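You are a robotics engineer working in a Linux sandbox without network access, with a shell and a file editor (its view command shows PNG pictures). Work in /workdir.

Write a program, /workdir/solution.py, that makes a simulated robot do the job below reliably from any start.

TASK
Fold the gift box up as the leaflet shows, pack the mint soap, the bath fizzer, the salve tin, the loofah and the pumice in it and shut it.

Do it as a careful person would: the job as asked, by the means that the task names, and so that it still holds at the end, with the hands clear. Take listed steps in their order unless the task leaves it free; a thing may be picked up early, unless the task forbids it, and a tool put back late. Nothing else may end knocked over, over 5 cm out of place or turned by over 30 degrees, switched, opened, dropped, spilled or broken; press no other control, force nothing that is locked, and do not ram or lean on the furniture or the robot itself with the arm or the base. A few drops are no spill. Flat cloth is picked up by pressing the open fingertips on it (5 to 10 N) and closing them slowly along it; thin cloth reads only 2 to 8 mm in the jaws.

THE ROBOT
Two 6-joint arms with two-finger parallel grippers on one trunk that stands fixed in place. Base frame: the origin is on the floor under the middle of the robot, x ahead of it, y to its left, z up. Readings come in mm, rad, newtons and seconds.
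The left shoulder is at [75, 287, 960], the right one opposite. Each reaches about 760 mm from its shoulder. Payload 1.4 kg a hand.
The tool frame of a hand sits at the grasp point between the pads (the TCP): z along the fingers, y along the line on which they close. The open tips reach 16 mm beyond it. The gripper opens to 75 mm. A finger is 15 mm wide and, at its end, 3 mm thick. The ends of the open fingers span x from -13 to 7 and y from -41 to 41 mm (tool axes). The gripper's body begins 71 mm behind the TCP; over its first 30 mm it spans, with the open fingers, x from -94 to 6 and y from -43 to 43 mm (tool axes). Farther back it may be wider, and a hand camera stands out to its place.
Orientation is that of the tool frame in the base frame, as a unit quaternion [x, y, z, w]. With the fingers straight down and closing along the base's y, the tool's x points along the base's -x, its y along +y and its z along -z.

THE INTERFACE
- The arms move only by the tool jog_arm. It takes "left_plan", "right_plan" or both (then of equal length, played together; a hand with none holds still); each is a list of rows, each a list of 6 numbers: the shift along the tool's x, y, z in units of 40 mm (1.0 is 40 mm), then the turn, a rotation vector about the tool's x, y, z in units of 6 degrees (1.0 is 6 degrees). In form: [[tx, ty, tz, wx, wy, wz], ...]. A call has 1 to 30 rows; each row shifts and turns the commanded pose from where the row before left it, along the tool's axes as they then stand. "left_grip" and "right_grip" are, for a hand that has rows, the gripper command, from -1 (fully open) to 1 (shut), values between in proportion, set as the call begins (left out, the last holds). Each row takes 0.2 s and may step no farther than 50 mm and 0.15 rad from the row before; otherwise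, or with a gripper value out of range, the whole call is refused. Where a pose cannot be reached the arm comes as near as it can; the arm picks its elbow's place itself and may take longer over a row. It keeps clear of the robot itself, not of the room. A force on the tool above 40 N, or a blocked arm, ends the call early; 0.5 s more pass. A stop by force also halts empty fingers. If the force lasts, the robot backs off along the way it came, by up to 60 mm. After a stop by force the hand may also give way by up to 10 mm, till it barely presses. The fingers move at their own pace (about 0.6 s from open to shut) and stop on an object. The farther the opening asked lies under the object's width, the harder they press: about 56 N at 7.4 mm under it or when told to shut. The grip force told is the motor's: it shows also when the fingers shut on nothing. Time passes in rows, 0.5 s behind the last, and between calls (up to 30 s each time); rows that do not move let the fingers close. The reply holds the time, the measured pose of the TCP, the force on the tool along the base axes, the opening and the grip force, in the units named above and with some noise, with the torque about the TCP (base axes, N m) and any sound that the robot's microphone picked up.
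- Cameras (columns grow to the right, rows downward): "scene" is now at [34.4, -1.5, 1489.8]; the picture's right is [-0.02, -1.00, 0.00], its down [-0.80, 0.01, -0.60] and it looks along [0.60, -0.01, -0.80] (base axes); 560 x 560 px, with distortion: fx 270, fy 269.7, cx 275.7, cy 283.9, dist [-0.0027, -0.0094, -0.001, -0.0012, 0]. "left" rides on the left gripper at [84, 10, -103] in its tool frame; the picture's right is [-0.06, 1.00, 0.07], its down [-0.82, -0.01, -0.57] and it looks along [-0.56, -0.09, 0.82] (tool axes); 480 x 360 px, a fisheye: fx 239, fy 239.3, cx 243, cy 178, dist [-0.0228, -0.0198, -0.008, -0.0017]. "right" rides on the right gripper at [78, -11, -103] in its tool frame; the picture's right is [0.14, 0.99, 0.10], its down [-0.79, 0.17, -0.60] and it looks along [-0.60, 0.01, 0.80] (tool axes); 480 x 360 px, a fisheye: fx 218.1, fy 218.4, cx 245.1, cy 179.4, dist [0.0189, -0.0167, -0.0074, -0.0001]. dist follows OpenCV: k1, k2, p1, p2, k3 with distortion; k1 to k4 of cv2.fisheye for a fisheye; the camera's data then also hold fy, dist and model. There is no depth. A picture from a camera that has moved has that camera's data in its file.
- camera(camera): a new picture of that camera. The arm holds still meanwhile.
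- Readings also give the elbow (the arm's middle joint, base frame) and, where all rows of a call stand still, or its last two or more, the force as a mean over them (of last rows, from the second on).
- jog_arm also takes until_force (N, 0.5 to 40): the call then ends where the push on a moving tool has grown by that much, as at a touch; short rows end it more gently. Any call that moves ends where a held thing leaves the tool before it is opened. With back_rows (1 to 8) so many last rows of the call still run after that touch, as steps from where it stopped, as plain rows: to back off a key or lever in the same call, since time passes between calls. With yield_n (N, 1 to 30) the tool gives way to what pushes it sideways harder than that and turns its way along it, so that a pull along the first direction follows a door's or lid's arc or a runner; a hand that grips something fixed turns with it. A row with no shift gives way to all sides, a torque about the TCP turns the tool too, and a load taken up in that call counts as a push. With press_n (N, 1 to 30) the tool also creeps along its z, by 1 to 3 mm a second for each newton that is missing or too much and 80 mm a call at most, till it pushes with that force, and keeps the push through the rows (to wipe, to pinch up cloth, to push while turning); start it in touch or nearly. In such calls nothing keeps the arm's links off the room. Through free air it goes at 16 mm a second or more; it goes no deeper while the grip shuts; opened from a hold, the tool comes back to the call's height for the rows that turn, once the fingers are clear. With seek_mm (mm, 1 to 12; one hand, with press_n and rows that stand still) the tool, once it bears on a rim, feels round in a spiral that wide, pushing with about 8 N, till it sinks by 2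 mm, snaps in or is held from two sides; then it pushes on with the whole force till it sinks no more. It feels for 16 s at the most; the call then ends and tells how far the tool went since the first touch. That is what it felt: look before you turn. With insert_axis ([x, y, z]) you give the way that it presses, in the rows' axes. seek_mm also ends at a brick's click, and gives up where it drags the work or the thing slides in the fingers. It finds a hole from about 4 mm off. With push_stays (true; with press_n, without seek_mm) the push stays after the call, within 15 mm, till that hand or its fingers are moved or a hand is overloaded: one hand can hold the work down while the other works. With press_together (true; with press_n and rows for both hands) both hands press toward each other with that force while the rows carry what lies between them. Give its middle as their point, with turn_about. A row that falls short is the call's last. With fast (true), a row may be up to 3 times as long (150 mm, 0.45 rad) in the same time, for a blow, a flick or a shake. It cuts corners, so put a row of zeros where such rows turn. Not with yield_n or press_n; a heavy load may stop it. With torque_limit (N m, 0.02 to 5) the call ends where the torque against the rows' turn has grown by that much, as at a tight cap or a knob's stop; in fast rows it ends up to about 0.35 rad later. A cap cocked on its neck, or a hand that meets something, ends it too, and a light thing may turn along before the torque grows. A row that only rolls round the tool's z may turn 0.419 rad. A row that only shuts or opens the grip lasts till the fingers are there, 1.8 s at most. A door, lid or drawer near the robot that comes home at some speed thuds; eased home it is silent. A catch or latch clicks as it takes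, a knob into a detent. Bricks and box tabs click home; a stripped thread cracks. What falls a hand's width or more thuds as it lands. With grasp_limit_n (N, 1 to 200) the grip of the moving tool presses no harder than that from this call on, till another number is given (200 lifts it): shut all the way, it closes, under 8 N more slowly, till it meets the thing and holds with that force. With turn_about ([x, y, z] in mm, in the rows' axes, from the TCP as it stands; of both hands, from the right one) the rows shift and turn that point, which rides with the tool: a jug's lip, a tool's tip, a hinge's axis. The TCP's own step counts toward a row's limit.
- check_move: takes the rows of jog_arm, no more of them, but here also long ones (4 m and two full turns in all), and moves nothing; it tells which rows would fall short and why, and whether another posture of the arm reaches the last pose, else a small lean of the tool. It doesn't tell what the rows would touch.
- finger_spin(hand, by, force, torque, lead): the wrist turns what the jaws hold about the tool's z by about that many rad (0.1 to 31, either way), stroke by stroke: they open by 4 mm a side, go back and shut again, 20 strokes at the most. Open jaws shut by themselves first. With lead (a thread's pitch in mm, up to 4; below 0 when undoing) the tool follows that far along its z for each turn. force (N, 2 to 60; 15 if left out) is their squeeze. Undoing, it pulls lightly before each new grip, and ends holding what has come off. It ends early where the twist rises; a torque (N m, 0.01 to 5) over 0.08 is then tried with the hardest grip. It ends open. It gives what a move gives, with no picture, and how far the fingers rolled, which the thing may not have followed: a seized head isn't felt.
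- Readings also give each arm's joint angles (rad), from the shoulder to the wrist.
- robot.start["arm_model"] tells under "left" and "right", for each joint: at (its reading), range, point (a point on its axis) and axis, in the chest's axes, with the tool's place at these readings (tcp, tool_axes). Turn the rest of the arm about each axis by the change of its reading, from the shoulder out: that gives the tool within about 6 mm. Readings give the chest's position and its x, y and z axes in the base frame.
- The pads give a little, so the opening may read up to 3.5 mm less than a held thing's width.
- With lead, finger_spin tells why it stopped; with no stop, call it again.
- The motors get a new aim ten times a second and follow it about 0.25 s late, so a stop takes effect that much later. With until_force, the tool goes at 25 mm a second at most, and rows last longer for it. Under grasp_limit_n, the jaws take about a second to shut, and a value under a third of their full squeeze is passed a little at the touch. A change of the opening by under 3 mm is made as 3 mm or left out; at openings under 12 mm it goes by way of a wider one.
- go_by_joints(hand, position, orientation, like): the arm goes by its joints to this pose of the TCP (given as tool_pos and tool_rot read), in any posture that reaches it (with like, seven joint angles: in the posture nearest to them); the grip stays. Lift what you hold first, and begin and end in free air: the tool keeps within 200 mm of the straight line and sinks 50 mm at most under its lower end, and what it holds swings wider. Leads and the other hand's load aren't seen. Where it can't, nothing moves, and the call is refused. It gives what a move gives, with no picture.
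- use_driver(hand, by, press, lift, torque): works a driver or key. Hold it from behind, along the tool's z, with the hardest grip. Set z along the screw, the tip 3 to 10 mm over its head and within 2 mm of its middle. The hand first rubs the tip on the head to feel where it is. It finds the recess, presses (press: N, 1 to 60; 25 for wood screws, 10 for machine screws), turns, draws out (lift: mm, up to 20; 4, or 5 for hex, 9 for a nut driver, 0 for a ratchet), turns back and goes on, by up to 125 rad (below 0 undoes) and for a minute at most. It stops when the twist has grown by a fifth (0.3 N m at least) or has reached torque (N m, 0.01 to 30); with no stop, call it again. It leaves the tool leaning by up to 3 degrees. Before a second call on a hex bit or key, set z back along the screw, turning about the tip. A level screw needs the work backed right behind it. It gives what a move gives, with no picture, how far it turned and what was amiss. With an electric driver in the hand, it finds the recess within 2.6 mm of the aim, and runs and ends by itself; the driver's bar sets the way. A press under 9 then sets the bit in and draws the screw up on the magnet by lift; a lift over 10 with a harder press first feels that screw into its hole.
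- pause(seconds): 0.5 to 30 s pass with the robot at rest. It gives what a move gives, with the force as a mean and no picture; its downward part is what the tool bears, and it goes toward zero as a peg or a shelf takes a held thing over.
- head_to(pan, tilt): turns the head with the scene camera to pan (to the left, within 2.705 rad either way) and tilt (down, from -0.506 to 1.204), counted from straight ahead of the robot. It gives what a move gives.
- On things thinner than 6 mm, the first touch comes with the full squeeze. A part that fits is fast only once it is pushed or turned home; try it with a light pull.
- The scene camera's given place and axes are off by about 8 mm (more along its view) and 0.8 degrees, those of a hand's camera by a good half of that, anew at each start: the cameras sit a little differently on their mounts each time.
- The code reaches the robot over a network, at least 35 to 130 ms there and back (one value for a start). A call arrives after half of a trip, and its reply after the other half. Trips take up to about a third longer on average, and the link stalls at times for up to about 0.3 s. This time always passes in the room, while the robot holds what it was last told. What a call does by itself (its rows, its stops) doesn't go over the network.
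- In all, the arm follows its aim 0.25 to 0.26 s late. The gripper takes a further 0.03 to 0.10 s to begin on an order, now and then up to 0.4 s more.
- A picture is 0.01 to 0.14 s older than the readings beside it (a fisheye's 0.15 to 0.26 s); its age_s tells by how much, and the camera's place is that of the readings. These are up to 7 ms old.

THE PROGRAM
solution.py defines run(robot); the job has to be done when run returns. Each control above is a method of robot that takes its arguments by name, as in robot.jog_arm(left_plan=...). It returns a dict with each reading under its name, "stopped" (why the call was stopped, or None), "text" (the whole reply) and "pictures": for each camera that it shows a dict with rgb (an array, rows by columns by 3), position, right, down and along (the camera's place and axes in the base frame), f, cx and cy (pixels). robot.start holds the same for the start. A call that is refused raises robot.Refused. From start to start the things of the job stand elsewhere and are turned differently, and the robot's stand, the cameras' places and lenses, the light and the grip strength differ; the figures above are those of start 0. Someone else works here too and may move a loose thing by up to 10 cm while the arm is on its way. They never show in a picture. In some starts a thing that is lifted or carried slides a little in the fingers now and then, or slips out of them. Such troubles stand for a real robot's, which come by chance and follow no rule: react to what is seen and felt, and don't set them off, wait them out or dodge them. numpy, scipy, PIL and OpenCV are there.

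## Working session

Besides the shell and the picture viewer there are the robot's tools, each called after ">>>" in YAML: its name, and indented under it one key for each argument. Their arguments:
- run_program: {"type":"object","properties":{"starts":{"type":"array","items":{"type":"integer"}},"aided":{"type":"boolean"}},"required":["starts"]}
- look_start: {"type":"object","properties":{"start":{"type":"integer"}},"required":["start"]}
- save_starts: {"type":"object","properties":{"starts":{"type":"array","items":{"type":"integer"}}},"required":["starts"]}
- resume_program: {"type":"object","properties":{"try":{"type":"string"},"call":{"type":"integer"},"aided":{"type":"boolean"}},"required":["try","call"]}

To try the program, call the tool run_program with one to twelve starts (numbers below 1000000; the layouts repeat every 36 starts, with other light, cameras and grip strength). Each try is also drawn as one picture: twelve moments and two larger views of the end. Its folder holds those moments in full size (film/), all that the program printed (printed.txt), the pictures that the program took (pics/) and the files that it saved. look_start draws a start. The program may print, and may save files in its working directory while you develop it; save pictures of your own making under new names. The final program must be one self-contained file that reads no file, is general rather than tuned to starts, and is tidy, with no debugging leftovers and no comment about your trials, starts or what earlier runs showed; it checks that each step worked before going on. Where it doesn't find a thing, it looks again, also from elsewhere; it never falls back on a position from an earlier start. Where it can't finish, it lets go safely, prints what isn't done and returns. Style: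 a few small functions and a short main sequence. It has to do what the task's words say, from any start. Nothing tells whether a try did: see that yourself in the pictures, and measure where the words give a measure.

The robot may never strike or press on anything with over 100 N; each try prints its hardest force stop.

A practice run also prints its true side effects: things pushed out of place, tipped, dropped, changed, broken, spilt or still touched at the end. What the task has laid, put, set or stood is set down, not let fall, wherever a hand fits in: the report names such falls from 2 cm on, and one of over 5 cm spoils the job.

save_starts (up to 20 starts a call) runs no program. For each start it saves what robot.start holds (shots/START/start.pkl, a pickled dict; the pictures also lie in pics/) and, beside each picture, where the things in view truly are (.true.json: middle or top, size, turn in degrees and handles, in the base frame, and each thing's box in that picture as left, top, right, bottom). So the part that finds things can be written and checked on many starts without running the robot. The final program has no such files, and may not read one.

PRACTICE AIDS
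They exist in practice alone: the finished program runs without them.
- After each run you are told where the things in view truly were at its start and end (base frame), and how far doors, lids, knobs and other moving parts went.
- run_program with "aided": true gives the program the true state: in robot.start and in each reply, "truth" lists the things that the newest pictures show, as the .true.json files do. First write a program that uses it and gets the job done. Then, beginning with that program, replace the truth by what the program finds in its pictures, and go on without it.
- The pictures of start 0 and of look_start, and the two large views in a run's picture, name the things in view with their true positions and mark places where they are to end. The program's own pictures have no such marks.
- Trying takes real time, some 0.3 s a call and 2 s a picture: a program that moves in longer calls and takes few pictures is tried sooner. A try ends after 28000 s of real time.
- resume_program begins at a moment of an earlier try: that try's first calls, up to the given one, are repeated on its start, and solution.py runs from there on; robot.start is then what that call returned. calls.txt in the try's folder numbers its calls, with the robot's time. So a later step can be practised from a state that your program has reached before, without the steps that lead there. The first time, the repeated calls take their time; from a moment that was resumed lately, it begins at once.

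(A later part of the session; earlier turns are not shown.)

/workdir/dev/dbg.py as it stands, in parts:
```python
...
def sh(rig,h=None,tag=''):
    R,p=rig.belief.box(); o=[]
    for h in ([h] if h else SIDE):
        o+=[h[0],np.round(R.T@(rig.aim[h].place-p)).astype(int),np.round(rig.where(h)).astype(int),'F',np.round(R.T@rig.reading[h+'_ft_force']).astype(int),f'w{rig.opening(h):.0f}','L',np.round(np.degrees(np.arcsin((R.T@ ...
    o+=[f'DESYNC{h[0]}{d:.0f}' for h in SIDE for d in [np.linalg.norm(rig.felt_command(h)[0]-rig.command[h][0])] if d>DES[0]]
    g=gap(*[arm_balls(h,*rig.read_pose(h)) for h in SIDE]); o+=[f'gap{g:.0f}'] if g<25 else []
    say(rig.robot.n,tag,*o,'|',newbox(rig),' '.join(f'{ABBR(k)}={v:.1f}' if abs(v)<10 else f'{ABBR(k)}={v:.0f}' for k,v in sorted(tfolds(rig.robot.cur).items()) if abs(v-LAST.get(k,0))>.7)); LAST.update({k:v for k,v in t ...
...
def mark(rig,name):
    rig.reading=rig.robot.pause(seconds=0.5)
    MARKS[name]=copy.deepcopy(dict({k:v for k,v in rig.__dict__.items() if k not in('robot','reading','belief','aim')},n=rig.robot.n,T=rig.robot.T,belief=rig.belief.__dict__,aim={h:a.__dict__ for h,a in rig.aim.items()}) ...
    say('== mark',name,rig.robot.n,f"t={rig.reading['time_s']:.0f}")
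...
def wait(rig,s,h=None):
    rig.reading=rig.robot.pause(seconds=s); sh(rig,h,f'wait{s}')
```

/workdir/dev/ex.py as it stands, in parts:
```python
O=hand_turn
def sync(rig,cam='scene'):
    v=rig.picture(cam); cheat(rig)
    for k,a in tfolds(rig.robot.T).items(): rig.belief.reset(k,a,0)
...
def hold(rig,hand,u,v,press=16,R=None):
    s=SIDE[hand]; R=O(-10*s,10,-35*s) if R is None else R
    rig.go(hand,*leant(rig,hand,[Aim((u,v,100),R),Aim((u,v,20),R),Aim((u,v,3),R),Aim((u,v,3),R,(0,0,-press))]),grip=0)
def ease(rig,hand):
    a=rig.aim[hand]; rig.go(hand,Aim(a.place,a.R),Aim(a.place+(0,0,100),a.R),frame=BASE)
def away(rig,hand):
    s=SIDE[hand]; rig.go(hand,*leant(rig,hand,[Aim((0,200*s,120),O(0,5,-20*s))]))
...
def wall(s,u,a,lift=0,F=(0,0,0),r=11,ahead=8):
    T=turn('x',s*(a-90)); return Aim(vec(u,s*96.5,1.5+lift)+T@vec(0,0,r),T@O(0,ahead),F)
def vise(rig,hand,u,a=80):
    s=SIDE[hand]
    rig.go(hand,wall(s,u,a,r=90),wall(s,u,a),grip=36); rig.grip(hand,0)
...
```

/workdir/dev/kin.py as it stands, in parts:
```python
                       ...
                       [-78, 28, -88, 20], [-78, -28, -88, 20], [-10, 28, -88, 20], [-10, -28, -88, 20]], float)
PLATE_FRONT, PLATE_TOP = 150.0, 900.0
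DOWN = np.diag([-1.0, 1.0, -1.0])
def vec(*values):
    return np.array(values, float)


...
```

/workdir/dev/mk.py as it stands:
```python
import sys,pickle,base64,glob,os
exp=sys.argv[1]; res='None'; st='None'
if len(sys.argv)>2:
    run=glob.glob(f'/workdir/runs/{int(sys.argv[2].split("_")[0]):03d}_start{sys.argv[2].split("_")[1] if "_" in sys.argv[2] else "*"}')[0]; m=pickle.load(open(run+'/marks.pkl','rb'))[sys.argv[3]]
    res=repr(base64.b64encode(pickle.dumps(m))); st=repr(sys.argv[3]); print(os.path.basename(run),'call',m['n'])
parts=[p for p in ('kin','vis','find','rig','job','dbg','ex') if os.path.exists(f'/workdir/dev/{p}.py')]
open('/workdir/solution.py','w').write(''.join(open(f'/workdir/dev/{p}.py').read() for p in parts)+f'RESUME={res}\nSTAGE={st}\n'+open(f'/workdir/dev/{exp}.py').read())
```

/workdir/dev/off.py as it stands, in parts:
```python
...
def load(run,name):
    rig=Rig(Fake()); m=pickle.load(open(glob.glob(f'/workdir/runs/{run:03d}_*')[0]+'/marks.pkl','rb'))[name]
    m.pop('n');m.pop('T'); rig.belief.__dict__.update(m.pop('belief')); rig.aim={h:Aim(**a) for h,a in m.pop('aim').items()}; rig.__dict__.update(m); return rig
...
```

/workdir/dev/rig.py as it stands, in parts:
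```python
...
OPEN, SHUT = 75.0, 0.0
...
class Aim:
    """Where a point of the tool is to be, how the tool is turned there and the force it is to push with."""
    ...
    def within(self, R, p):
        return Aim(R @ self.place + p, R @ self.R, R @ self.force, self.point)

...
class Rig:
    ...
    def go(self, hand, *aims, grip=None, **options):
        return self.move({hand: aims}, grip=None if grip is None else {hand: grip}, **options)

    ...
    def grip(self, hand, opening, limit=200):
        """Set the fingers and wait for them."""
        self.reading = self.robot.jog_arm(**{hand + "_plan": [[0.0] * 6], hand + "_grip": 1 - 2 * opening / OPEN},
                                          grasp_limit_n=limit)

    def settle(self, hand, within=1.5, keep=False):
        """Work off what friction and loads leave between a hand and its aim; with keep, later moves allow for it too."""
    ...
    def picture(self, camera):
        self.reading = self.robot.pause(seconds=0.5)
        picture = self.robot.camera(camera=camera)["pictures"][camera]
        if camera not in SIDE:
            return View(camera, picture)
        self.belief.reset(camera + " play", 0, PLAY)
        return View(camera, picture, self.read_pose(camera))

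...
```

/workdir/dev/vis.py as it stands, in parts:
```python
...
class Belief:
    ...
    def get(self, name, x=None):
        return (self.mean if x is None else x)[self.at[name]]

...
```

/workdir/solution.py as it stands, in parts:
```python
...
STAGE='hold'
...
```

View /workdir/start0/pics/000_scene.png

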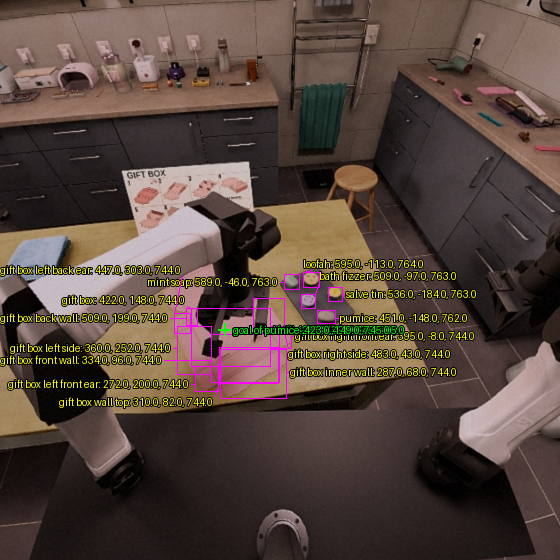

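```bash
cd /workdir && dev/L; ls runs/038_start27 runs/038_start27/film; cat runs/038_start27/printed.txt | tail -30; python3 -c "
import json,glob
f=sorted(glob.glob('shots/27/pics/*scene*true*'))[0]
for t in json.load(open(f)) if isinstance(json.load(open(f)),list) else json.load(open(f)).get('things',[]): print(t)
"
```

```text
185 l [-186 24 15] [-186 23 15] F [0 1 2] w74 L [8 0] | [1 -2 -1] -0.6 front=21 lbe=79 lfe=88 ls=81 rbe=87 rfe=84 rs=71 top=1.3
186 l [-118 24 56] [-115 22 56] F [-3 0 -1] w75 L [23 0] | front=52 inner=6.0 top=7.1
187 l [-98 24 65] [-100 23 63] F [-5 2 -1] w51 L [15 0] | front=68 inner=3.1 top=4.4
188 l [-82 24 68] [-82 22 67] F [-3 -2 -3] w30 L [13 0] | front=84 rfe=88
189 wait3 l [-82 24 68] [-82 22 67] F [-3 1 0] w30 L [13 0] | 
190 l [-105 24 63] [-104 21 63] F [2 0 0] w2 L [10 0] | front=64 inner=8.2 lfe=90 rfe=85 top=7.7
194 l [-112 24 52] [-112 22 58] F [-2 0 5] w2 L [-19 0] | [-1 -3 -1] -0.6 front=52 inner=41 top=16
195 l [-114 24 40] [-117 21 42] F [-6 0 5] w2 L [-48 -3] | [6 4 0] 3.4 front=30 inner=95 top=13
196 wait3 l [-114 24 40] [-117 21 42] F [-1 -1 3] w2 L [-48 -3] | inner=96 top=12
197 l [-110 24 52] [-112 23 52] F [3 -2 0] w2 L [-26 0] | [7 0 0] 0.4 front=41 inner=68 top=5.5
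199 l [-80 24 115] [-81 23 113] F [-3 2 -2] w40 L [-16 0] | [7 0 -1] 0.4 inner=54 top=3.1
200 l [-130 24 115] [-130 23 114] F [2 -2 0] w0 L [0 0] | 
201 r [35 -15 3] [33 -19 2] F [3 2 18] w0 L [-2 35] | 
== mark front 202 t=311
203 l [-105 24 70] [-107 23 70] F [1 -1 2] w0 L [29 0] | front=44
204 l [-80 24 69] [-77 23 73] F [-2 1 2] w52 L [30 -2] | front=67 inner=64 top=4.6
205 l [-100 24 34] [-97 20 37] F [-1 0 2] w52 L [39 1] | front=84 inner=66 rfe=91
206 l [-81 24 34] [-74 19 41] F [-4 -1 6] w52 L [42 0] | front=88 inner=65 rfe=96
207 l [-81 24 34] [-74 18 40] F [-2 -1 1] w52 L [42 0] | rfe=97
208 l [-81 24 34] [-74 18 39] F [-1 1 3] w52 L [42 -1] | front=88 inner=66
209 l [-81 24 34] [-75 19 39] F [-1 0 2] w52 L [42 -1] | inner=67 rs=72
210 l [-81 24 34] [-75 19 38] F [1 -2 6] w52 L [41 -1] | [8 0 -1] 0.4 inner=68
211 l [-81 24 34] [-76 19 37] F [-1 0 6] w52 L [41 -1] | [7 0 -1] 0.4 front=88 inner=70
== mark over 212 t=320
213 l [-80 24 33] [-73 19 37] F [1 -1 8] w49 L [32 -1] | front=95 inner=72 lfe=121 ls=79 rfe=109 rs=75 top=6.3
214 l [-80 24 32] [-72 20 43] F [-5 0 15] w45 L [21 -1] | [8 0 -1] 0.4 front=95 ls=77 rfe=112 rs=76 top=9.6
215 l [-80 24 28] [-69 20 50] F [-5 -1 23] w40 L [9 0] gap7 | inner=75 lfe=118 rs=77 top=8.6
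216 l [-80 24 25] [-66 21 49] F [-7 -2 25] w37 L [7 1] gap2 | inner=82 rs=78 top=4.9
217 l [-80 24 24] [-59 21 49] F [-6 -2 27] w36 L [6 1] gap1 | front=95 inner=83 ls=78
218 wait1 l [-80 24 24] [-60 21 50] F [-4 -1 25] w34 L [5 1] gap2 | inner=87 ls=79 rs=79 top=3.1
220 l [-86 23 24] [-67 19 49] F [-4 -2 25] w32 L [5 1] gap2 | [1 -2 -1] -0.6 inner=88
== mark roll 221 t=329
runs/038_start27:
calls.txt
film
film.png
log.pkl
log.txt
marks.pkl
pics
printed.txt
solution.py

runs/038_start27/film:
00_276s.png
01_276s.png
02_291s.png
03_291s.png
04_291s.png
05_310s.png
06_310s.png
07_327s.png
08_327s.png
09_327s.png
10_329s.png
11_329s.png
{'name': 'gift box', 'centre': [368.0, 120.0, 733.0], 'size': [193.0, 153.0, 3.0], 'yaw': -84.0, 'tilt': 0, 'foot_top_z': [732.0, 735.0], 'box': [183, 239, 258, 301]}
{'name': 'mint soap', 'centre': [384.0, -274.0, 752.0], 'size': [53.0, 35.0, 22.0], 'yaw': 57.0, 'tilt': 0, 'foot_top_z': [741.0, 763.0], 'box': [343, 235, 361, 250]}
{'name': 'gift box inside', 'top': [370.0, 121.0, 735.0], 'size': [166.0, 116.0], 'yaw': -84.0}
{'name': 'bath fizzer', 'centre': [412.0, -210.0, 752.0], 'size': [41.0, 41.0, 21.0], 'yaw': -143.0, 'tilt': 0, 'foot_top_z': [741.0, 763.0], 'box': [321, 230, 336, 244]}
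{'name': 'salve tin', 'centre': [305.0, -267.0, 752.0], 'size': [46.0, 46.0, 21.0], 'yaw': -82.0, 'tilt': 0, 'foot_top_z': [741.0, 762.0], 'box': [348, 258, 365, 275]}
{'name': 'loofah', 'centre': [333.0, -169.0, 753.0], 'corners': [[307.0, -162.0, 761.0], [310.0, -183.0, 761.0], [358.0, -176.0, 761.0], [355.0, -155.0, 761.0]], 'top_z': 764.0, 'box': [311, 254, 329, 272]}
{'name': 'pumice', 'centre': [378.0, -97.0, 753.0], 'size': [62.0, 42.0, 24.0], 'yaw': 0.0, 'tilt': 0, 'foot_top_z': [741.0, 765.0], 'box': [285, 242, 300, 262]}
{'name': 'gift box front wall', 'centre': [267.0, 110.0, 733.0], 'moves': 'turns', 'axis': [-0.11, 0.99, 0.0], 'pivot': [292.0, 112.0, 733.0], 'now': -0.0, 'shut_open': [90.0, 0.0], 'box': [189, 285, 262, 320]}
{'name': 'gift box wall top', 'centre': [240.0, 107.0, 733.0], 'moves': 'turns', 'axis': [-0.11, 0.99, 0.0], 'pivot': [243.0, 107.0, 733.0], 'now': -0.0, 'shut_open': [90.0, 0.0], 'box': [192, 301, 261, 321]}
{'name': 'gift box inner wall', 'centre': [212.0, 104.0, 733.0], 'handles': [[196.0, 102.0, 733.0]], 'moves': 'turns', 'axis': [-0.11, 0.99, 0.0], 'pivot': [236.0, 106.0, 733.0], 'now': -0.0, 'shut_open': [90.0, 0.0], 'box': [193, 304, 264, 333]}
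{'name': 'treats board', 'centre': [362.0, -198.0, 736.0], 'size': [175.0, 243.0, 9.0], 'yaw': 159.0, 'tilt': 0, 'foot_top_z': [732.0, 741.0], 'box': [282, 223, 371, 290]}
{'name': 'gift box right front ear', 'centre': [279.0, -11.0, 733.0], 'handles': [[256.0, -9.0, 733.0]], 'moves': 'turns', 'axis': [-0.11, 0.99, 0.0], 'pivot': [308.0, -8.0, 733.0], 'now': -0.0, 'shut_open': [90.0, 0.0], 'box': [258, 280, 276, 303]}
{'name': 'gift box right side', 'centre': [381.0, 0.0, 733.0], 'moves': 'turns', 'axis': [-0.99, -0.11, 0.0], 'pivot': [378.0, 24.0, 733.0], 'now': 0.0, 'shut_open': [90.0, 0.0], 'box': [246, 236, 274, 284]}
{'name': 'gift box left front ear', 'centre': [253.0, 230.0, 733.0], 'handles': [[232.0, 218.0, 733.0]], 'moves': 'turns', 'axis': [-0.11, 0.99, 0.0], 'pivot': [282.0, 234.0, 733.0], 'now': -0.0, 'shut_open': [90.0, 0.0], 'box': [171, 301, 190, 326]}
{'name': 'gift box left side', 'centre': [355.0, 241.0, 733.0], 'moves': 'turns', 'axis': [0.99, 0.11, 0.0], 'pivot': [358.0, 216.0, 733.0], 'now': 0.0, 'shut_open': [90.0, 0.0], 'box': [166, 255, 189, 306]}
{'name': 'gift box back wall', 'centre': [469.0, 131.0, 733.0], 'moves': 'turns', 'axis': [0.11, -0.99, 0.0], 'pivot': [444.0, 128.0, 733.0], 'now': -0.0, 'shut_open': [90.0, 0.0], 'box': [198, 228, 233, 250]}
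```

```bash
cd /workdir && cat > dev/e8.py <<'E'
def fork(a,f,r,s,V=24,F=0,D=0):
    d=lambda x:vec(-np.cos(np.radians(x)),np.sin(np.radians(x)))
    H=vec(-76.5,1.5); U=H+56*d(f)+r*d(a)+1.5*d(a-90); L=H+s*d(f)+1.5*d(f-90); m=(U+L)/2
    return Aim((m[0],V,m[1]),O(-90,0,np.degrees(np.arctan2(*(U-L)[::-1]))),(F,0,-D)),np.linalg.norm(U-L)
def main(rig):
    h='left'; V=24; DES[0]=60
    U=lambda u,w,l,o=0,F=0,D=0:Aim((u,V,w),O(-90,0,l),(F,0,-D),(0,o/2 if o else 3,16))
    if STAGE=='front':
        sync(rig,'right')
        rig.go(h,U(-125,76,15,42),grip=42); rig.settle(h)
        rig.go(h,U(-105,77,28,42),U(-85,79,36,42,1))
        rig.go(h,U(-62,76,40,42,1,1))
        for a,f,r,s,D in ((180,77,35,42,5),(205,82,32,35,7),(230,87,29,30,7)):
            aim,o=fork(a,f,r,s,D=D); rig.go(h,aim,grip=o,speed=80)
        mark(rig,'over')
    rig.go(h,Aim((-73.2,V,27),O(-90,0,3),(0,0,-5)),grip=0); rig.grip(h,0); wait(rig,1,h)
    rig.picture('right'); sh(rig,h)
    rig.go(h,Aim((-73.2,V,27),O(-90,0,0)),grip=30); wait(rig,1,h)
    rig.go(h,Aim((-73.2,V,120),O(-90,0,0)))
    mark(rig,'roll')
E
python3 dev/mk.py e8 38_27 front
```

```text
038_start27 call 202
```

>>> resume_program:
  try: "038_start27"
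  call: 202
  aided: true

```text
start 27: the program ran to its end; ended at 330 s after 19 calls; force stops 0; side effects: gb is still touched; picture: runs/039_start27/film.png
truly, at the start (base frame, mm): gift box middle [368.0, 120.0, 733.0], turned -84.0 degrees; mint soap middle [384.0, -274.0, 752.0], turned 57.0 degrees; gift box inside top [370.0, 121.0, 735.0], turned -84.0 degrees; bath fizzer middle [412.0, -210.0, 752.0], turned -143.0 degrees; salve tin middle [305.0, -267.0, 752.0], turned -82.0 degrees; loofah middle [333.0, -169.0, 753.0]; pumice middle [378.0, -97.0, 753.0], turned 0.0 degrees; gift box front wall middle [267.0, 110.0, 733.0], turned to -0.0 degrees (shut 90.0, open 0.0); gift box wall top middle [240.0, 107.0, 733.0], turned to -0.0 degrees (shut 90.0, open 0.0); gift box inner wall middle [212.0, 104.0, 733.0], turned to -0.0 degrees (shut 90.0, open 0.0); treats board middle [362.0, -198.0, 736.0], turned 159.0 degrees; gift box right front ear middle [279.0, -11.0, 733.0], turned to -0.0 degrees (shut 90.0, open 0.0); gift box right side middle [381.0, 0.0, 733.0], turned to 0.0 degrees (shut 90.0, open 0.0); gift box left front ear middle [253.0, 230.0, 733.0], turned to -0.0 degrees (shut 90.0, open 0.0); gift box left side middle [355.0, 241.0, 733.0], turned to 0.0 degrees (shut 90.0, open 0.0); gift box back wall middle [469.0, 131.0, 733.0], turned to -0.0 degrees (shut 90.0, open 0.0)
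truly, at the end (base frame, mm): gift box middle [396.0, 163.0, 733.0], turned -86.0 degrees; mint soap middle [384.0, -274.0, 752.0], turned 57.0 degrees; gift box inside top [398.0, 163.0, 735.0], turned -86.0 degrees; salve tin middle [305.0, -267.0, 752.0], turned -82.0 degrees; loofah middle [333.0, -169.0, 753.0]; pumice middle [378.0, -97.0, 753.0], turned 0.0 degrees; gift box inner wall middle [302.0, 156.0, 803.0], turned to 53.7 degrees (shut 90.0, open 0.0); gift box right back ear middle [477.0, 88.0, 767.0], turned to 87.2 degrees (shut 90.0, open 0.0); gift box back wall middle [497.0, 171.0, 733.0], turned to 0.0 degrees (shut 90.0, open 0.0); gift box right side middle [404.0, 57.0, 756.0], turned to 66.8 degrees (shut 90.0, open 0.0); gift box wall top middle [293.0, 155.0, 779.0], turned to 3.0 degrees (shut 90.0, open 0.0); gift box left front ear middle [317.0, 237.0, 767.0], turned to 89.5 degrees (shut 90.0, open 0.0); gift box front wall middle [307.0, 156.0, 755.0], turned to 59.3 degrees (shut 90.0, open 0.0); gift box right front ear middle [328.0, 78.0, 767.0], turned to 86.7 degrees (shut 90.0, open 0.0); gift box left back ear middle [468.0, 250.0, 766.0], turned to 79.2 degrees (shut 90.0, open 0.0); gift box left side middle [388.0, 269.0, 756.0], turned to 66.9 degrees (shut 90.0, open 0.0)
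truly, parts that move: gift box front wall turns from 90 (shut) to 0 (open) degrees: -0 at the start, -0 to 104.5 on the way, 59.3 at the end; gift box wall top turns from 90 (shut) to 0 (open) degrees: -0 at the start, -0 to 15.5 on the way, 3 at the end; gift box inner wall turns from 90 (shut) to 0 (open) degrees: -0 at the start, -0 to 96.4 on the way, 53.7 at the end; gift box right front ear turns from 90 (shut) to 0 (open) degrees: -0 at the start, -0 to 148.5 on the way, 86.7 at the end; gift box right side turns from 90 (shut) to 0 (open) degrees: 0 at the start, 0 to 77.5 on the way, 66.8 at the end; gift box left front ear turns from 90 (shut) to 0 (open) degrees: -0 at the start, -0 to 148.6 on the way, 89.5 at the end; gift box left side turns from 90 (shut) to 0 (open) degrees: 0 at the start, 0 to 81.4 on the way, 66.9 at the end; gift box back wall turns from 90 (shut) to 0 (open) degrees: -0 at the start, -0 to -0 on the way, 0 at the end
```

```bash
cd /workdir && dev/L
```

```text
205 l [-125 24 76] [-125 22 77] F [1 0 1] w42 L [15 0] | [1 -2 -1] -0.6 front=42 inner=54 lbe=79 lfe=89 ls=81 rbe=87 rfe=85 rs=71 top=3.1
206 l [-125 24 76] [-125 24 75] F [0 -1 -1] w42 L [15 0] | 
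207 l [-85 24 79] [-86 23 79] F [-2 2 1] w42 L [35 0] | front=64 inner=58
208 l [-62 24 76] [-65 23 75] F [-2 1 4] w42 L [39 0] | front=76 inner=65 top=5.0
209 l [-71 24 50] [-66 22 55] F [-2 1 7] w37 L [27 0] | front=88 inner=75 rfe=106 rs=72 top=7.2
210 l [-69 24 40] [-60 22 53] F [-3 0 14] w31 L [21 1] | front=96 lfe=123 ls=77 rfe=117 rs=76
211 l [-70 24 34] [-62 22 54] F [-6 -3 22] w24 L [17 1] | [2 -2 -1] -0.6 inner=78 lfe=120 ls=76 rfe=118 rs=77 top=6.5
== mark over 212 t=320
213 l [-73 24 27] [-66 23 57] F [-4 -1 28] w0 L [6 2] gap5 | [2 -2 -1] -1.6 front=97 inner=71 lfe=130 rfe=136 rs=78 top=12
215 wait1 l [-73 24 27] [-60 22 56] F [-3 1 25] w0 L [7 2] gap4 | front=103 inner=67 lfe=148 ls=72 rfe=148 rs=72
217 l [-73 24 27] [-59 22 56] F [-2 1 24] w0 L [7 1] gap4 | front=104 inner=65 lfe=149 ls=70 rs=70
218 l [-73 24 27] [-44 22 58] F [-2 2 19] w30 L [7 1] gap-2 | lfe=146 ls=69 rfe=146 rs=69 top=9.4
219 wait1 l [-73 24 27] [-44 21 59] F [1 2 21] w30 L [7 1] gap-3 | inner=64 lfe=143 ls=68 rfe=143 rs=68
220 l [-73 24 120] [-72 26 118] F [-1 -1 -3] w30 L [0 1] gap24 | front=59 inner=54 lfe=90 rfe=87 rs=67 top=3.0
== mark roll 221 t=330
```

```bash
cd /workdir && dev/F - 2 3 4 5 6 7; ls runs/039_start27/pics | head -30
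```

```text
['00_276s', '01_276s', '02_291s', '03_291s', '04_291s', '05_310s', '06_310s', '07_327s', '08_327s', '09_327s', '10_330s', '11_330s']
250_right.json
250_right.png
263_right.json
263_right.png
```

View /tmp/a.png

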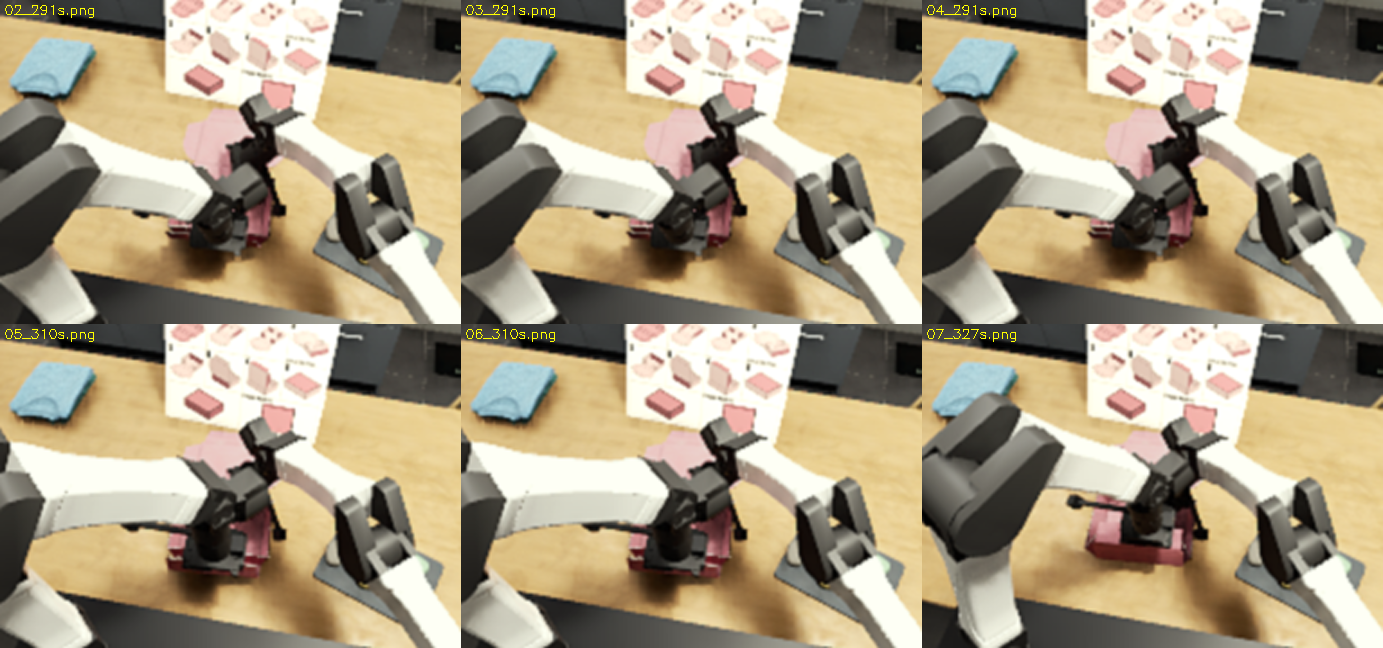

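```bash
cd /workdir
cat > dev/e8.py <<'E'
def fork(a,f,r,s,V=24,F=0,D=0):
    d=lambda x:vec(-np.cos(np.radians(x)),np.sin(np.radians(x)))
    H=vec(-76.5,1.5); U=H+56*d(f)+r*d(a)+1.5*d(a-90); L=H+s*d(f)+1.5*d(f-90); m=(U+L)/2
    return Aim((m[0],V,m[1]),O(-90,0,np.degrees(np.arctan2(*(U-L)[::-1]))),(F,0,-D)),np.linalg.norm(U-L)
def main(rig):
    h='left'; V=24; DES[0]=60
    U=lambda u,w,l,o=0,F=0,D=0:Aim((u,V,w),O(-90,0,l),(F,0,-D),(0,o/2 if o else 3,16))
    Lo=lambda u,w,l,o=OPEN,F=0,D=0:Aim((u,V,w),O(-90,0,l),(F,0,-D),(0,-o/2,16))
    if STAGE=='hold':
        VERB[0]=0; ease(rig,'right'); vise(rig,'right',0,72); VERB[0]=1
        rig.go('right',wall(-1,0,98,F=(0,0,-3)),wall(-1,0,82)); rig.grip('right',30); rig.go('right',wall(-1,0,82,r=100)); VERB[0]=0; away(rig,'right'); VERB[0]=1
        rig.go(h,U(-120,110,0,60).within(np.eye(3),vec(0,140,0)),U(-130,110,0,60),grip=56); sync(rig,h)
        rig.go(h,U(-136,60,8,56),U(-136,26,10,56,0,2))
        rig.go(h,U(-136,24,10,36,0,3),grip=36)
        rig.go(h,U(-134,22,10,20,0,3),grip=20)
        rig.go(h,U(-132,22,5,3,0,2),grip=0); rig.grip(h,0)
        rig.go(h,U(-127,14,-25,3,0,3),U(-125,9,-50,3,0,5)); wait(rig,8,h)
        rig.go(h,U(-127,25,-10,3)); rig.grip(h,30); rig.go(h,U(-110,115,-10,3))
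        rig.go(h,U(-130,115,0,3)); sync(rig,h)
        hold(rig,"right",35,-15,18,O(30,15,33))
        mark(rig,'front')
E
python3 dev/mk.py e8 36_27 hold
```

```text
036_start27 call 184
```

>>> resume_program:
  try: "036_start27"
  call: 184
  aided: true

```text
start 27: the program ran to its end; ended at 322 s after 25 calls; force stops 0; side effects: gb is still touched; picture: runs/040_start27/film.png
truly, at the start (base frame, mm): gift box middle [368.0, 120.0, 733.0], turned -84.0 degrees; mint soap middle [384.0, -274.0, 752.0], turned 57.0 degrees; gift box inside top [370.0, 121.0, 735.0], turned -84.0 degrees; bath fizzer middle [412.0, -210.0, 752.0], turned -143.0 degrees; salve tin middle [305.0, -267.0, 752.0], turned -82.0 degrees; loofah middle [333.0, -169.0, 753.0]; pumice middle [378.0, -97.0, 753.0], turned 0.0 degrees; gift box front wall middle [267.0, 110.0, 733.0], turned to -0.0 degrees (shut 90.0, open 0.0); gift box wall top middle [240.0, 107.0, 733.0], turned to -0.0 degrees (shut 90.0, open 0.0); gift box inner wall middle [212.0, 104.0, 733.0], turned to -0.0 degrees (shut 90.0, open 0.0); treats board middle [362.0, -198.0, 736.0], turned 159.0 degrees; gift box right front ear middle [279.0, -11.0, 733.0], turned to -0.0 degrees (shut 90.0, open 0.0); gift box right side middle [381.0, 0.0, 733.0], turned to 0.0 degrees (shut 90.0, open 0.0); gift box left front ear middle [253.0, 230.0, 733.0], turned to -0.0 degrees (shut 90.0, open 0.0); gift box left side middle [355.0, 241.0, 733.0], turned to 0.0 degrees (shut 90.0, open 0.0); gift box back wall middle [469.0, 131.0, 733.0], turned to -0.0 degrees (shut 90.0, open 0.0)
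truly, at the end (base frame, mm): gift box middle [401.0, 163.0, 733.0], turned -87.0 degrees; mint soap middle [384.0, -274.0, 752.0], turned 57.0 degrees; gift box inside top [403.0, 163.0, 735.0], turned -87.0 degrees; loofah middle [333.0, -169.0, 753.0]; pumice middle [378.0, -97.0, 753.0], turned 0.0 degrees; gift box right back ear middle [479.0, 93.0, 762.0], turned to 87.2 degrees (shut 90.0, open 0.0); gift box back wall middle [502.0, 168.0, 733.0], turned to 0.1 degrees (shut 90.0, open 0.0); gift box right side middle [406.0, 62.0, 758.0], turned to 80.6 degrees (shut 90.0, open 0.0); gift box left back ear middle [476.0, 240.0, 762.0], turned to 79.2 degrees (shut 90.0, open 0.0); gift box inner wall middle [246.0, 155.0, 747.0], turned to 0.3 degrees (shut 90.0, open 0.0); gift box wall top middle [273.0, 156.0, 743.0], turned to -0.9 degrees (shut 90.0, open 0.0); gift box right front ear middle [329.0, 87.0, 762.0], turned to 85.1 degrees (shut 90.0, open 0.0); gift box left front ear middle [324.0, 230.0, 762.0], turned to 88.5 degrees (shut 90.0, open 0.0); gift box left side middle [396.0, 263.0, 758.0], turned to 81.2 degrees (shut 90.0, open 0.0); gift box front wall middle [300.0, 158.0, 738.0], turned to 10.2 degrees (shut 90.0, open 0.0); gift box lid middle [598.0, 172.0, 733.0], turned to -0.1 degrees (shut 90.0, open 0.0)
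truly, parts that move: gift box front wall turns from 90 (shut) to 0 (open) degrees: -0 at the start, -0 to 20.9 on the way, 10.2 at the end; gift box wall top turns from 90 (shut) to 0 (open) degrees: -0 at the start, -1.5 to 1.3 on the way, -0.9 at the end; gift box inner wall turns from 90 (shut) to 0 (open) degrees: -0 at the start, -1 to 0.7 on the way, 0.3 at the end; gift box right front ear turns from 90 (shut) to 0 (open) degrees: -0 at the start, -0 to 111.2 on the way, 85.1 at the end; gift box right side turns from 90 (shut) to 0 (open) degrees: 0 at the start, 0 to 92.1 on the way, 80.6 at the end; gift box left front ear turns from 90 (shut) to 0 (open) degrees: -0 at the start, -0 to 88.5 on the way, 88.5 at the end; gift box left side turns from 90 (shut) to 0 (open) degrees: 0 at the start, 0 to 81.4 on the way, 81.2 at the end; gift box back wall turns from 90 (shut) to 0 (open) degrees: -0 at the start, -0.6 to 0.1 on the way, 0.1 at the end
```

```bash
cd /workdir && dev/L
```

```text
188 r [0 -98 12] [1 -93 15] F [6 5 0] w2 L [8 9] | [2 6 0] -1.6 front=16 lbe=79 lfe=88 ls=81 rbe=87 rfe=84 rs=81 top=1.3
190 r [0 -110 101] [-2 -110 96] F [1 1 -2] w30 L [8 8] | [2 6 -1] -1.6 rs=81
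192 l [-130 24 110] [-132 25 109] F [-1 2 0] w56 L [0 0] | 
 !! 195 left hand out of reach, approached as far as the arm can row 2 (row 2: the arm would meet the robot's body; short by 6.0 mm and 0.017 rad)
195 l [-164 21 78] [-164 21 78] F [-1 4 2] w56 L [7 0] | [2 -2 -1] -0.6 
 !! 196 left hand out of reach, approached as far as the arm can row 1 (row 1: the arm would meet the robot's body; short by 21.0 mm and 0.017 rad)
196 l [-165 22 76] [-165 22 76] F [0 0 0] w36 L [7 0] | 
197 l [-134 24 22] [-142 25 19] F [-1 0 4] w20 L [9 0] | [3 -2 -1] -0.6 front=8.6 inner=-0.9 top=-1.4
198 l [-132 24 22] [-136 25 20] F [-1 0 0] w0 L [5 0] | [10 -2 -1] -0.6 front=13
200 l [-125 24 9] [-124 25 15] F [-3 2 10] w0 L [-50 0] | [13 -9 -1] -0.6 front=9.9 rfe=111 rs=92
201 wait8 l [-125 24 9] [-124 24 15] F [-3 1 9] w0 L [-50 0] | 
202 l [-127 24 25] [-129 26 23] F [3 -2 -1] w0 L [-10 0] | [12 -8 -1] -0.6 inner=0.3 rfe=85 rs=81
204 l [-110 24 115] [-113 23 112] F [-1 0 -1] w30 L [-10 0] | 
205 l [-130 24 115] [-131 24 113] F [2 0 1] w30 L [0 0] | 
208 r [35 -15 3] [33 -18 2] F [1 1 19] w0 L [-1 35] | [1 -2 -1] -0.6 
== mark front 209 t=322
```

```bash
cd /workdir && sed -i 's/PLATE_FRONT, PLATE_TOP = 150.0/PLATE_FRONT, PLATE_TOP = 165.0/' dev/kin.py && python3 - <<'E'
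s=open('/workdir/dev/e8.py').read()
a=s.index("        rig.go(h,U(-120,110,0,60)"); b=s.index("        rig.go(h,U(-130,115,0,3))")
s=s[:a]+'''        rig.go(h,U(-120,110,0,60).within(np.eye(3),vec(0,140,0)),U(-120,110,0,60),grip=42); sync(rig,h)
        mark(rig,'free')
    if STAGE in('hold','free'):
        rig.go(h,Lo(-177,70,3,42),Lo(-177,22,3,42,0,2))
        rig.go(h,Lo(-167,22,8,28,0,2),grip=28)
        rig.go(h,Lo(-152,22,12,14,0,2),grip=14)
        rig.go(h,U(-132,26,8,3,0,2),grip=0); rig.grip(h,0)
        rig.go(h,U(-124,22,-25,3,0,3),U(-118,15,-52,3,0,4)); wait(rig,8,h)
        rig.go(h,U(-124,35,-10,3)); rig.grip(h,30); rig.go(h,U(-110,115,-10,3))
'''+s[b:]
open('/workdir/dev/e8.py','w').write(s)
E
python3 dev/mk.py e8 36_27 hold
```

```text
036_start27 call 184
```

>>> resume_program:
  try: "036_start27"
  call: 184
  aided: true

```text
start 27: the program ran to its end; ended at 323 s after 26 calls; force stops 0; side effects: gb is still touched; picture: runs/041_start27/film.png
truly, at the start (base frame, mm): gift box middle [368.0, 120.0, 733.0], turned -84.0 degrees; mint soap middle [384.0, -274.0, 752.0], turned 57.0 degrees; gift box inside top [370.0, 121.0, 735.0], turned -84.0 degrees; bath fizzer middle [412.0, -210.0, 752.0], turned -143.0 degrees; salve tin middle [305.0, -267.0, 752.0], turned -82.0 degrees; loofah middle [333.0, -169.0, 753.0]; pumice middle [378.0, -97.0, 753.0], turned 0.0 degrees; gift box front wall middle [267.0, 110.0, 733.0], turned to -0.0 degrees (shut 90.0, open 0.0); gift box wall top middle [240.0, 107.0, 733.0], turned to -0.0 degrees (shut 90.0, open 0.0); gift box inner wall middle [212.0, 104.0, 733.0], turned to -0.0 degrees (shut 90.0, open 0.0); treats board middle [362.0, -198.0, 736.0],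 turned 159.0 degrees; gift box right front ear middle [279.0, -11.0, 733.0], turned to -0.0 degrees (shut 90.0, open 0.0); gift box right side middle [381.0, 0.0, 733.0], turned to 0.0 degrees (shut 90.0, open 0.0); gift box left front ear middle [253.0, 230.0, 733.0], turned to -0.0 degrees (shut 90.0, open 0.0); gift box left side middle [355.0, 241.0, 733.0], turned to 0.0 degrees (shut 90.0, open 0.0); gift box back wall middle [469.0, 131.0, 733.0], turned to -0.0 degrees (shut 90.0, open 0.0)
truly, at the end (base frame, mm): gift box middle [379.0, 174.0, 733.0], turned -85.0 degrees; mint soap middle [384.0, -274.0, 752.0], turned 57.0 degrees; gift box inside top [381.0, 174.0, 735.0], turned -85.0 degrees; pumice middle [378.0, -97.0, 753.0], turned 0.0 degrees; gift box right back ear middle [460.0, 107.0, 762.0], turned to 86.7 degrees (shut 90.0, open 0.0); gift box back wall middle [480.0, 183.0, 733.0], turned to 0.0 degrees (shut 90.0, open 0.0); gift box right side middle [387.0, 74.0, 758.0], turned to 80.5 degrees (shut 90.0, open 0.0); gift box inner wall middle [250.0, 164.0, 768.0], turned to 80.4 degrees (shut 90.0, open 0.0); gift box left back ear middle [451.0, 254.0, 762.0], turned to 79.1 degrees (shut 90.0, open 0.0); gift box wall top middle [251.0, 164.0, 744.0], turned to 1.7 degrees (shut 90.0, open 0.0); gift box left front ear middle [299.0, 239.0, 762.0], turned to 87.8 degrees (shut 90.0, open 0.0); gift box right front ear middle [309.0, 96.0, 762.0], turned to 83.3 degrees (shut 90.0, open 0.0); gift box front wall middle [279.0, 166.0, 738.0], turned to 11.2 degrees (shut 90.0, open 0.0); gift box left side middle [371.0, 274.0, 758.0], turned to 81.2 degrees (shut 90.0, open 0.0); gift box lid middle [576.0, 191.0, 733.0], turned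 to -0.0 degrees (shut 90.0, open 0.0); gift box right lid wing middle [588.0, 81.0, 733.0], turned to 0.0 degrees (shut 90.0, open 0.0)
truly, parts that move: gift box front wall turns from 90 (shut) to 0 (open) degrees: -0 at the start, -0 to 20.9 on the way, 11.2 at the end; gift box wall top turns from 90 (shut) to 0 (open) degrees: -0 at the start, -0 to 12.6 on the way, 1.7 at the end; gift box inner wall turns from 90 (shut) to 0 (open) degrees: -0 at the start, -0 to 136 on the way, 80.4 at the end; gift box right front ear turns from 90 (shut) to 0 (open) degrees: -0 at the start, -0 to 84.2 on the way, 83.3 at the end; gift box right side turns from 90 (shut) to 0 (open) degrees: 0 at the start, 0 to 81.4 on the way, 80.5 at the end; gift box left front ear turns from 90 (shut) to 0 (open) degrees: -0 at the start, -0 to 88.5 on the way, 87.8 at the end; gift box left side turns from 90 (shut) to 0 (open) degrees: 0 at the start, 0 to 81.4 on the way, 81.2 at the end; gift box back wall turns from 90 (shut) to 0 (open) degrees: -0 at the start, -2.1 to -0 on the way, 0 at the end
```

```bash
cd /workdir && dev/L
```

```text
188 r [0 -98 12] [1 -93 15] F [6 5 0] w2 L [8 9] | [2 6 0] -1.6 front=16 lbe=79 lfe=88 ls=81 rbe=87 rfe=84 rs=81 top=1.3
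190 r [0 -110 101] [-2 -110 96] F [1 1 -2] w30 L [8 8] | [2 6 -1] -1.6 rs=81
192 l [-120 24 110] [-122 25 109] F [-1 2 0] w42 L [0 0] | 
== mark free 195 t=296
196 l [-177 24 22] [-178 23 21] F [-1 2 2] w42 L [3 0] | [2 -2 -1] -0.6 
197 l [-167 24 22] [-171 24 20] F [2 -1 0] w28 L [6 0] | [7 -2 -1] -0.6 front=13 inner=3.4 top=3.0
198 l [-152 24 22] [-157 25 21] F [-3 -2 3] w15 L [9 1] | [16 -2 1] -0.6 tilt1 front=4.8 inner=16 top=13
199 l [-132 24 26] [-141 26 31] F [-6 -2 12] w8 L [7 1] | [16 -2 2] -0.6 tilt2 back=-2.1 front=1.8 inner=46 top=7.6
201 l [-118 24 15] [-117 25 27] F [-2 2 10] w2 L [-51 1] | [-10 1 1] 0.4 tilt1 back=-1.4 inner=136 lfe=88 top=4.9
202 wait8 l [-118 24 15] [-117 26 27] F [0 0 8] w2 L [-51 1] | 
203 l [-124 24 35] [-138 28 39] F [2 -2 4] w2 L [-13 1] | [-13 6 1] 1.4 tilt1 inner=102 top=1.6
205 l [-110 24 115] [-113 22 112] F [1 0 -2] w30 L [-11 0] | [-9 4 -1] 1.4 back=0.0 front=11 inner=80
206 l [-130 24 115] [-130 23 114] F [3 -1 0] w30 L [-1 0] | 
209 r [35 -15 3] [33 -19 2] F [-2 -1 19] w0 L [-2 35] | [1 -2 -1] -0.6 
== mark front 210 t=323
```

```bash
cd /workdir && cat >> dev/e8.py <<'E'
    if STAGE in('hold','free','front'):
        rig.go(h,Lo(-143,80,10,60),Lo(-143,5,12,60),grip=60)
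        rig.go(h,Lo(-131,7,15,60,2,-1),Lo(-122,24,20,60,4,-3),Lo(-111,38,26,60,4,-2),Lo(-95,46,34,60,4,-1),speed=80)
        rig.go(h,Lo(-84,47,38,60,4))
        rig.go(h,Lo(-84,47,38,42,3),grip=42)
        mark(rig,'up')
    for a,f,r,s,F,D in ((185,83,36,45,2.5,3),(210,85,32,36,2,5),(235,88,29,30,2,5)):
        aim,o=fork(a,f,r,s,F=F,D=D); rig.go(h,aim,grip=o,speed=80)
    mark(rig,'over')
    rig.go(h,Aim((-73.2,V,27),O(-90,0,3),(2,0,-5)),grip=0); rig.grip(h,0); wait(rig,1,h)
    rig.picture('right'); sh(rig,h)
    rig.go(h,Aim((-73.2,V,27),O(-90,0,0)),grip=30); wait(rig,1,h)
    rig.go(h,Aim((-73.2,V,120),O(-90,0,0)))
    mark(rig,'roll')
E
python3 dev/mk.py e8 41_27 front
```

```text
041_start27 call 210
```

>>> resume_program:
  try: "041_start27"
  call: 210
  aided: true

```text
start 27: the program ran to its end; ended at 343 s after 18 calls; force stops 0; side effects: gb is still touched; picture: runs/042_start27/film.png
truly, at the start (base frame, mm): gift box middle [368.0, 120.0, 733.0], turned -84.0 degrees; mint soap middle [384.0, -274.0, 752.0], turned 57.0 degrees; gift box inside top [370.0, 121.0, 735.0], turned -84.0 degrees; bath fizzer middle [412.0, -210.0, 752.0], turned -143.0 degrees; salve tin middle [305.0, -267.0, 752.0], turned -82.0 degrees; loofah middle [333.0, -169.0, 753.0]; pumice middle [378.0, -97.0, 753.0], turned 0.0 degrees; gift box front wall middle [267.0, 110.0, 733.0], turned to -0.0 degrees (shut 90.0, open 0.0); gift box wall top middle [240.0, 107.0, 733.0], turned to -0.0 degrees (shut 90.0, open 0.0); gift box inner wall middle [212.0, 104.0, 733.0], turned to -0.0 degrees (shut 90.0, open 0.0); treats board middle [362.0, -198.0, 736.0], turned 159.0 degrees; gift box right front ear middle [279.0, -11.0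, 733.0], turned to -0.0 degrees (shut 90.0, open 0.0); gift box right side middle [381.0, 0.0, 733.0], turned to 0.0 degrees (shut 90.0, open 0.0); gift box left front ear middle [253.0, 230.0, 733.0], turned to -0.0 degrees (shut 90.0, open 0.0); gift box left side middle [355.0, 241.0, 733.0], turned to 0.0 degrees (shut 90.0, open 0.0); gift box back wall middle [469.0, 131.0, 733.0], turned to -0.0 degrees (shut 90.0, open 0.0)
truly, at the end (base frame, mm): gift box middle [380.0, 174.0, 733.0], turned -85.0 degrees; mint soap middle [384.0, -274.0, 752.0], turned 57.0 degrees; gift box inside top [382.0, 174.0, 735.0], turned -85.0 degrees; salve tin middle [305.0, -267.0, 752.0], turned -82.0 degrees; loofah middle [333.0, -169.0, 753.0]; pumice middle [378.0, -97.0, 753.0], turned 0.0 degrees; gift box right back ear middle [461.0, 107.0, 762.0], turned to 86.7 degrees (shut 90.0, open 0.0); gift box back wall middle [481.0, 182.0, 733.0], turned to 0.0 degrees (shut 90.0, open 0.0); gift box inner wall middle [287.0, 166.0, 794.0], turned to 80.9 degrees (shut 90.0, open 0.0); gift box right side middle [388.0, 74.0, 758.0], turned to 80.6 degrees (shut 90.0, open 0.0); gift box wall top middle [271.0, 165.0, 775.0], turned to 3.6 degrees (shut 90.0, open 0.0); gift box left back ear middle [452.0, 254.0, 762.0], turned to 79.1 degrees (shut 90.0, open 0.0); gift box left front ear middle [301.0, 239.0, 762.0], turned to 88.7 degrees (shut 90.0, open 0.0); gift box front wall middle [288.0, 167.0, 753.0], turned to 51.4 degrees (shut 90.0, open 0.0); gift box right front ear middle [310.0, 96.0, 762.0], turned to 85.1 degrees (shut 90.0, open 0.0); gift box left side middle [372.0, 274.0, 758.0], turned to 81.4 degrees (shut 90.0, open 0.0)
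truly, parts that move: gift box front wall turns from 90 (shut) to 0 (open) degrees: -0 at the start, -0 to 90.9 on the way, 51.4 at the end; gift box wall top turns from 90 (shut) to 0 (open) degrees: -0 at the start, -0 to 15.3 on the way, 3.6 at the end; gift box inner wall turns from 90 (shut) to 0 (open) degrees: -0 at the start, -0 to 136 on the way, 80.9 at the end; gift box right front ear turns from 90 (shut) to 0 (open) degrees: -0 at the start, -0 to 93.6 on the way, 85.1 at the end; gift box right side turns from 90 (shut) to 0 (open) degrees: 0 at the start, 0 to 85.9 on the way, 80.6 at the end; gift box left front ear turns from 90 (shut) to 0 (open) degrees: -0 at the start, -0 to 93.6 on the way, 88.7 at the end; gift box left side turns from 90 (shut) to 0 (open) degrees: 0 at the start, 0 to 85.9 on the way, 81.4 at the end; gift box back wall turns from 90 (shut) to 0 (open) degrees: -0 at the start, -1.4 to -0 on the way, 0 at the end
```

```bash
cd /workdir && dev/L
```

```text
211 l [-143 24 5] [-143 23 6] F [-1 0 1] w60 L [12 0] | [1 -2 -1] -0.6 front=11 inner=80 lbe=79 lfe=88 ls=81 rbe=87 rfe=83 rs=80 top=1.7
212 l [-95 24 46] [-96 21 45] F [-3 3 -2] w60 L [32 -1] | front=65
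213 l [-84 24 47] [-84 21 49] F [-3 0 3] w60 L [36 0] | front=82 rfe=88 rs=80
214 l [-84 24 47] [-82 23 49] F [-2 3 2] w42 L [35 2] | front=86 lfe=89 rfe=89
== mark up 215 t=330
216 l [-65 24 51] [-63 23 51] F [-4 1 1] w37 L [16 0] | inner=96 top=3.3
217 l [-67 24 40] [-64 22 48] F [-5 1 11] w29 L [13 0] gap25 | front=91 inner=102 lfe=94 rfe=94 rs=81
218 l [-70 24 33] [-68 23 45] F [-5 0 15] w20 L [11 0] gap24 | [2 -2 -1] -0.6 inner=118 lfe=90 ls=83 rfe=90 rs=83 top=4.6
== mark over 219 t=334
220 l [-73 24 27] [-69 23 44] F [-6 -1 20] w16 L [5 1] gap11 | front=90 inner=122 ls=84 rs=84 top=13
222 wait1 l [-73 24 27] [-70 22 44] F [-6 -1 19] w14 L [5 1] gap11 | inner=127 ls=86 rs=86 top=15
224 l [-73 24 27] [-70 22 44] F [-7 1 18] w13 L [5 1] gap11 | 
225 l [-73 24 27] [-65 23 31] F [-1 0 2] w30 L [2 0] gap7 | inner=126 top=9.9
226 wait1 l [-73 24 27] [-64 22 31] F [0 0 3] w30 L [2 0] gap7 | 
227 l [-73 24 120] [-74 25 117] F [0 0 -2] w30 L [0 1] | front=51 inner=81 lfe=89 ls=81 rfe=85 rs=81 top=3.6
== mark roll 228 t=343
```

```bash
cd /workdir && python3 - <<'E'
s=open('/workdir/dev/e8.py').read()
a=s.index("    for a,f,r,s,F,D in ((185"); b=s.index("    rig.picture('right')")
s=s[:a]+'''    rig.go(h,Lo(-82,45,18,40,2.5,3),Lo(-80,30,8,40,2.5,6),speed=80)
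    rig.go(h,Lo(-79,24,5,34,2.5,6),grip=34)
    mark(rig,'over')
    rig.go(h,Lo(-79,22,3,22,2.5,3),grip=22)
    rig.go(h,Lo(-78,22,0,9,2,4),grip=0); rig.grip(h,0); wait(rig,1,h)
'''+s[b:]
open('/workdir/dev/e8.py','w').write(s)
E
python3 dev/mk.py e8 42_27 up
```

```text
042_start27 call 215
```

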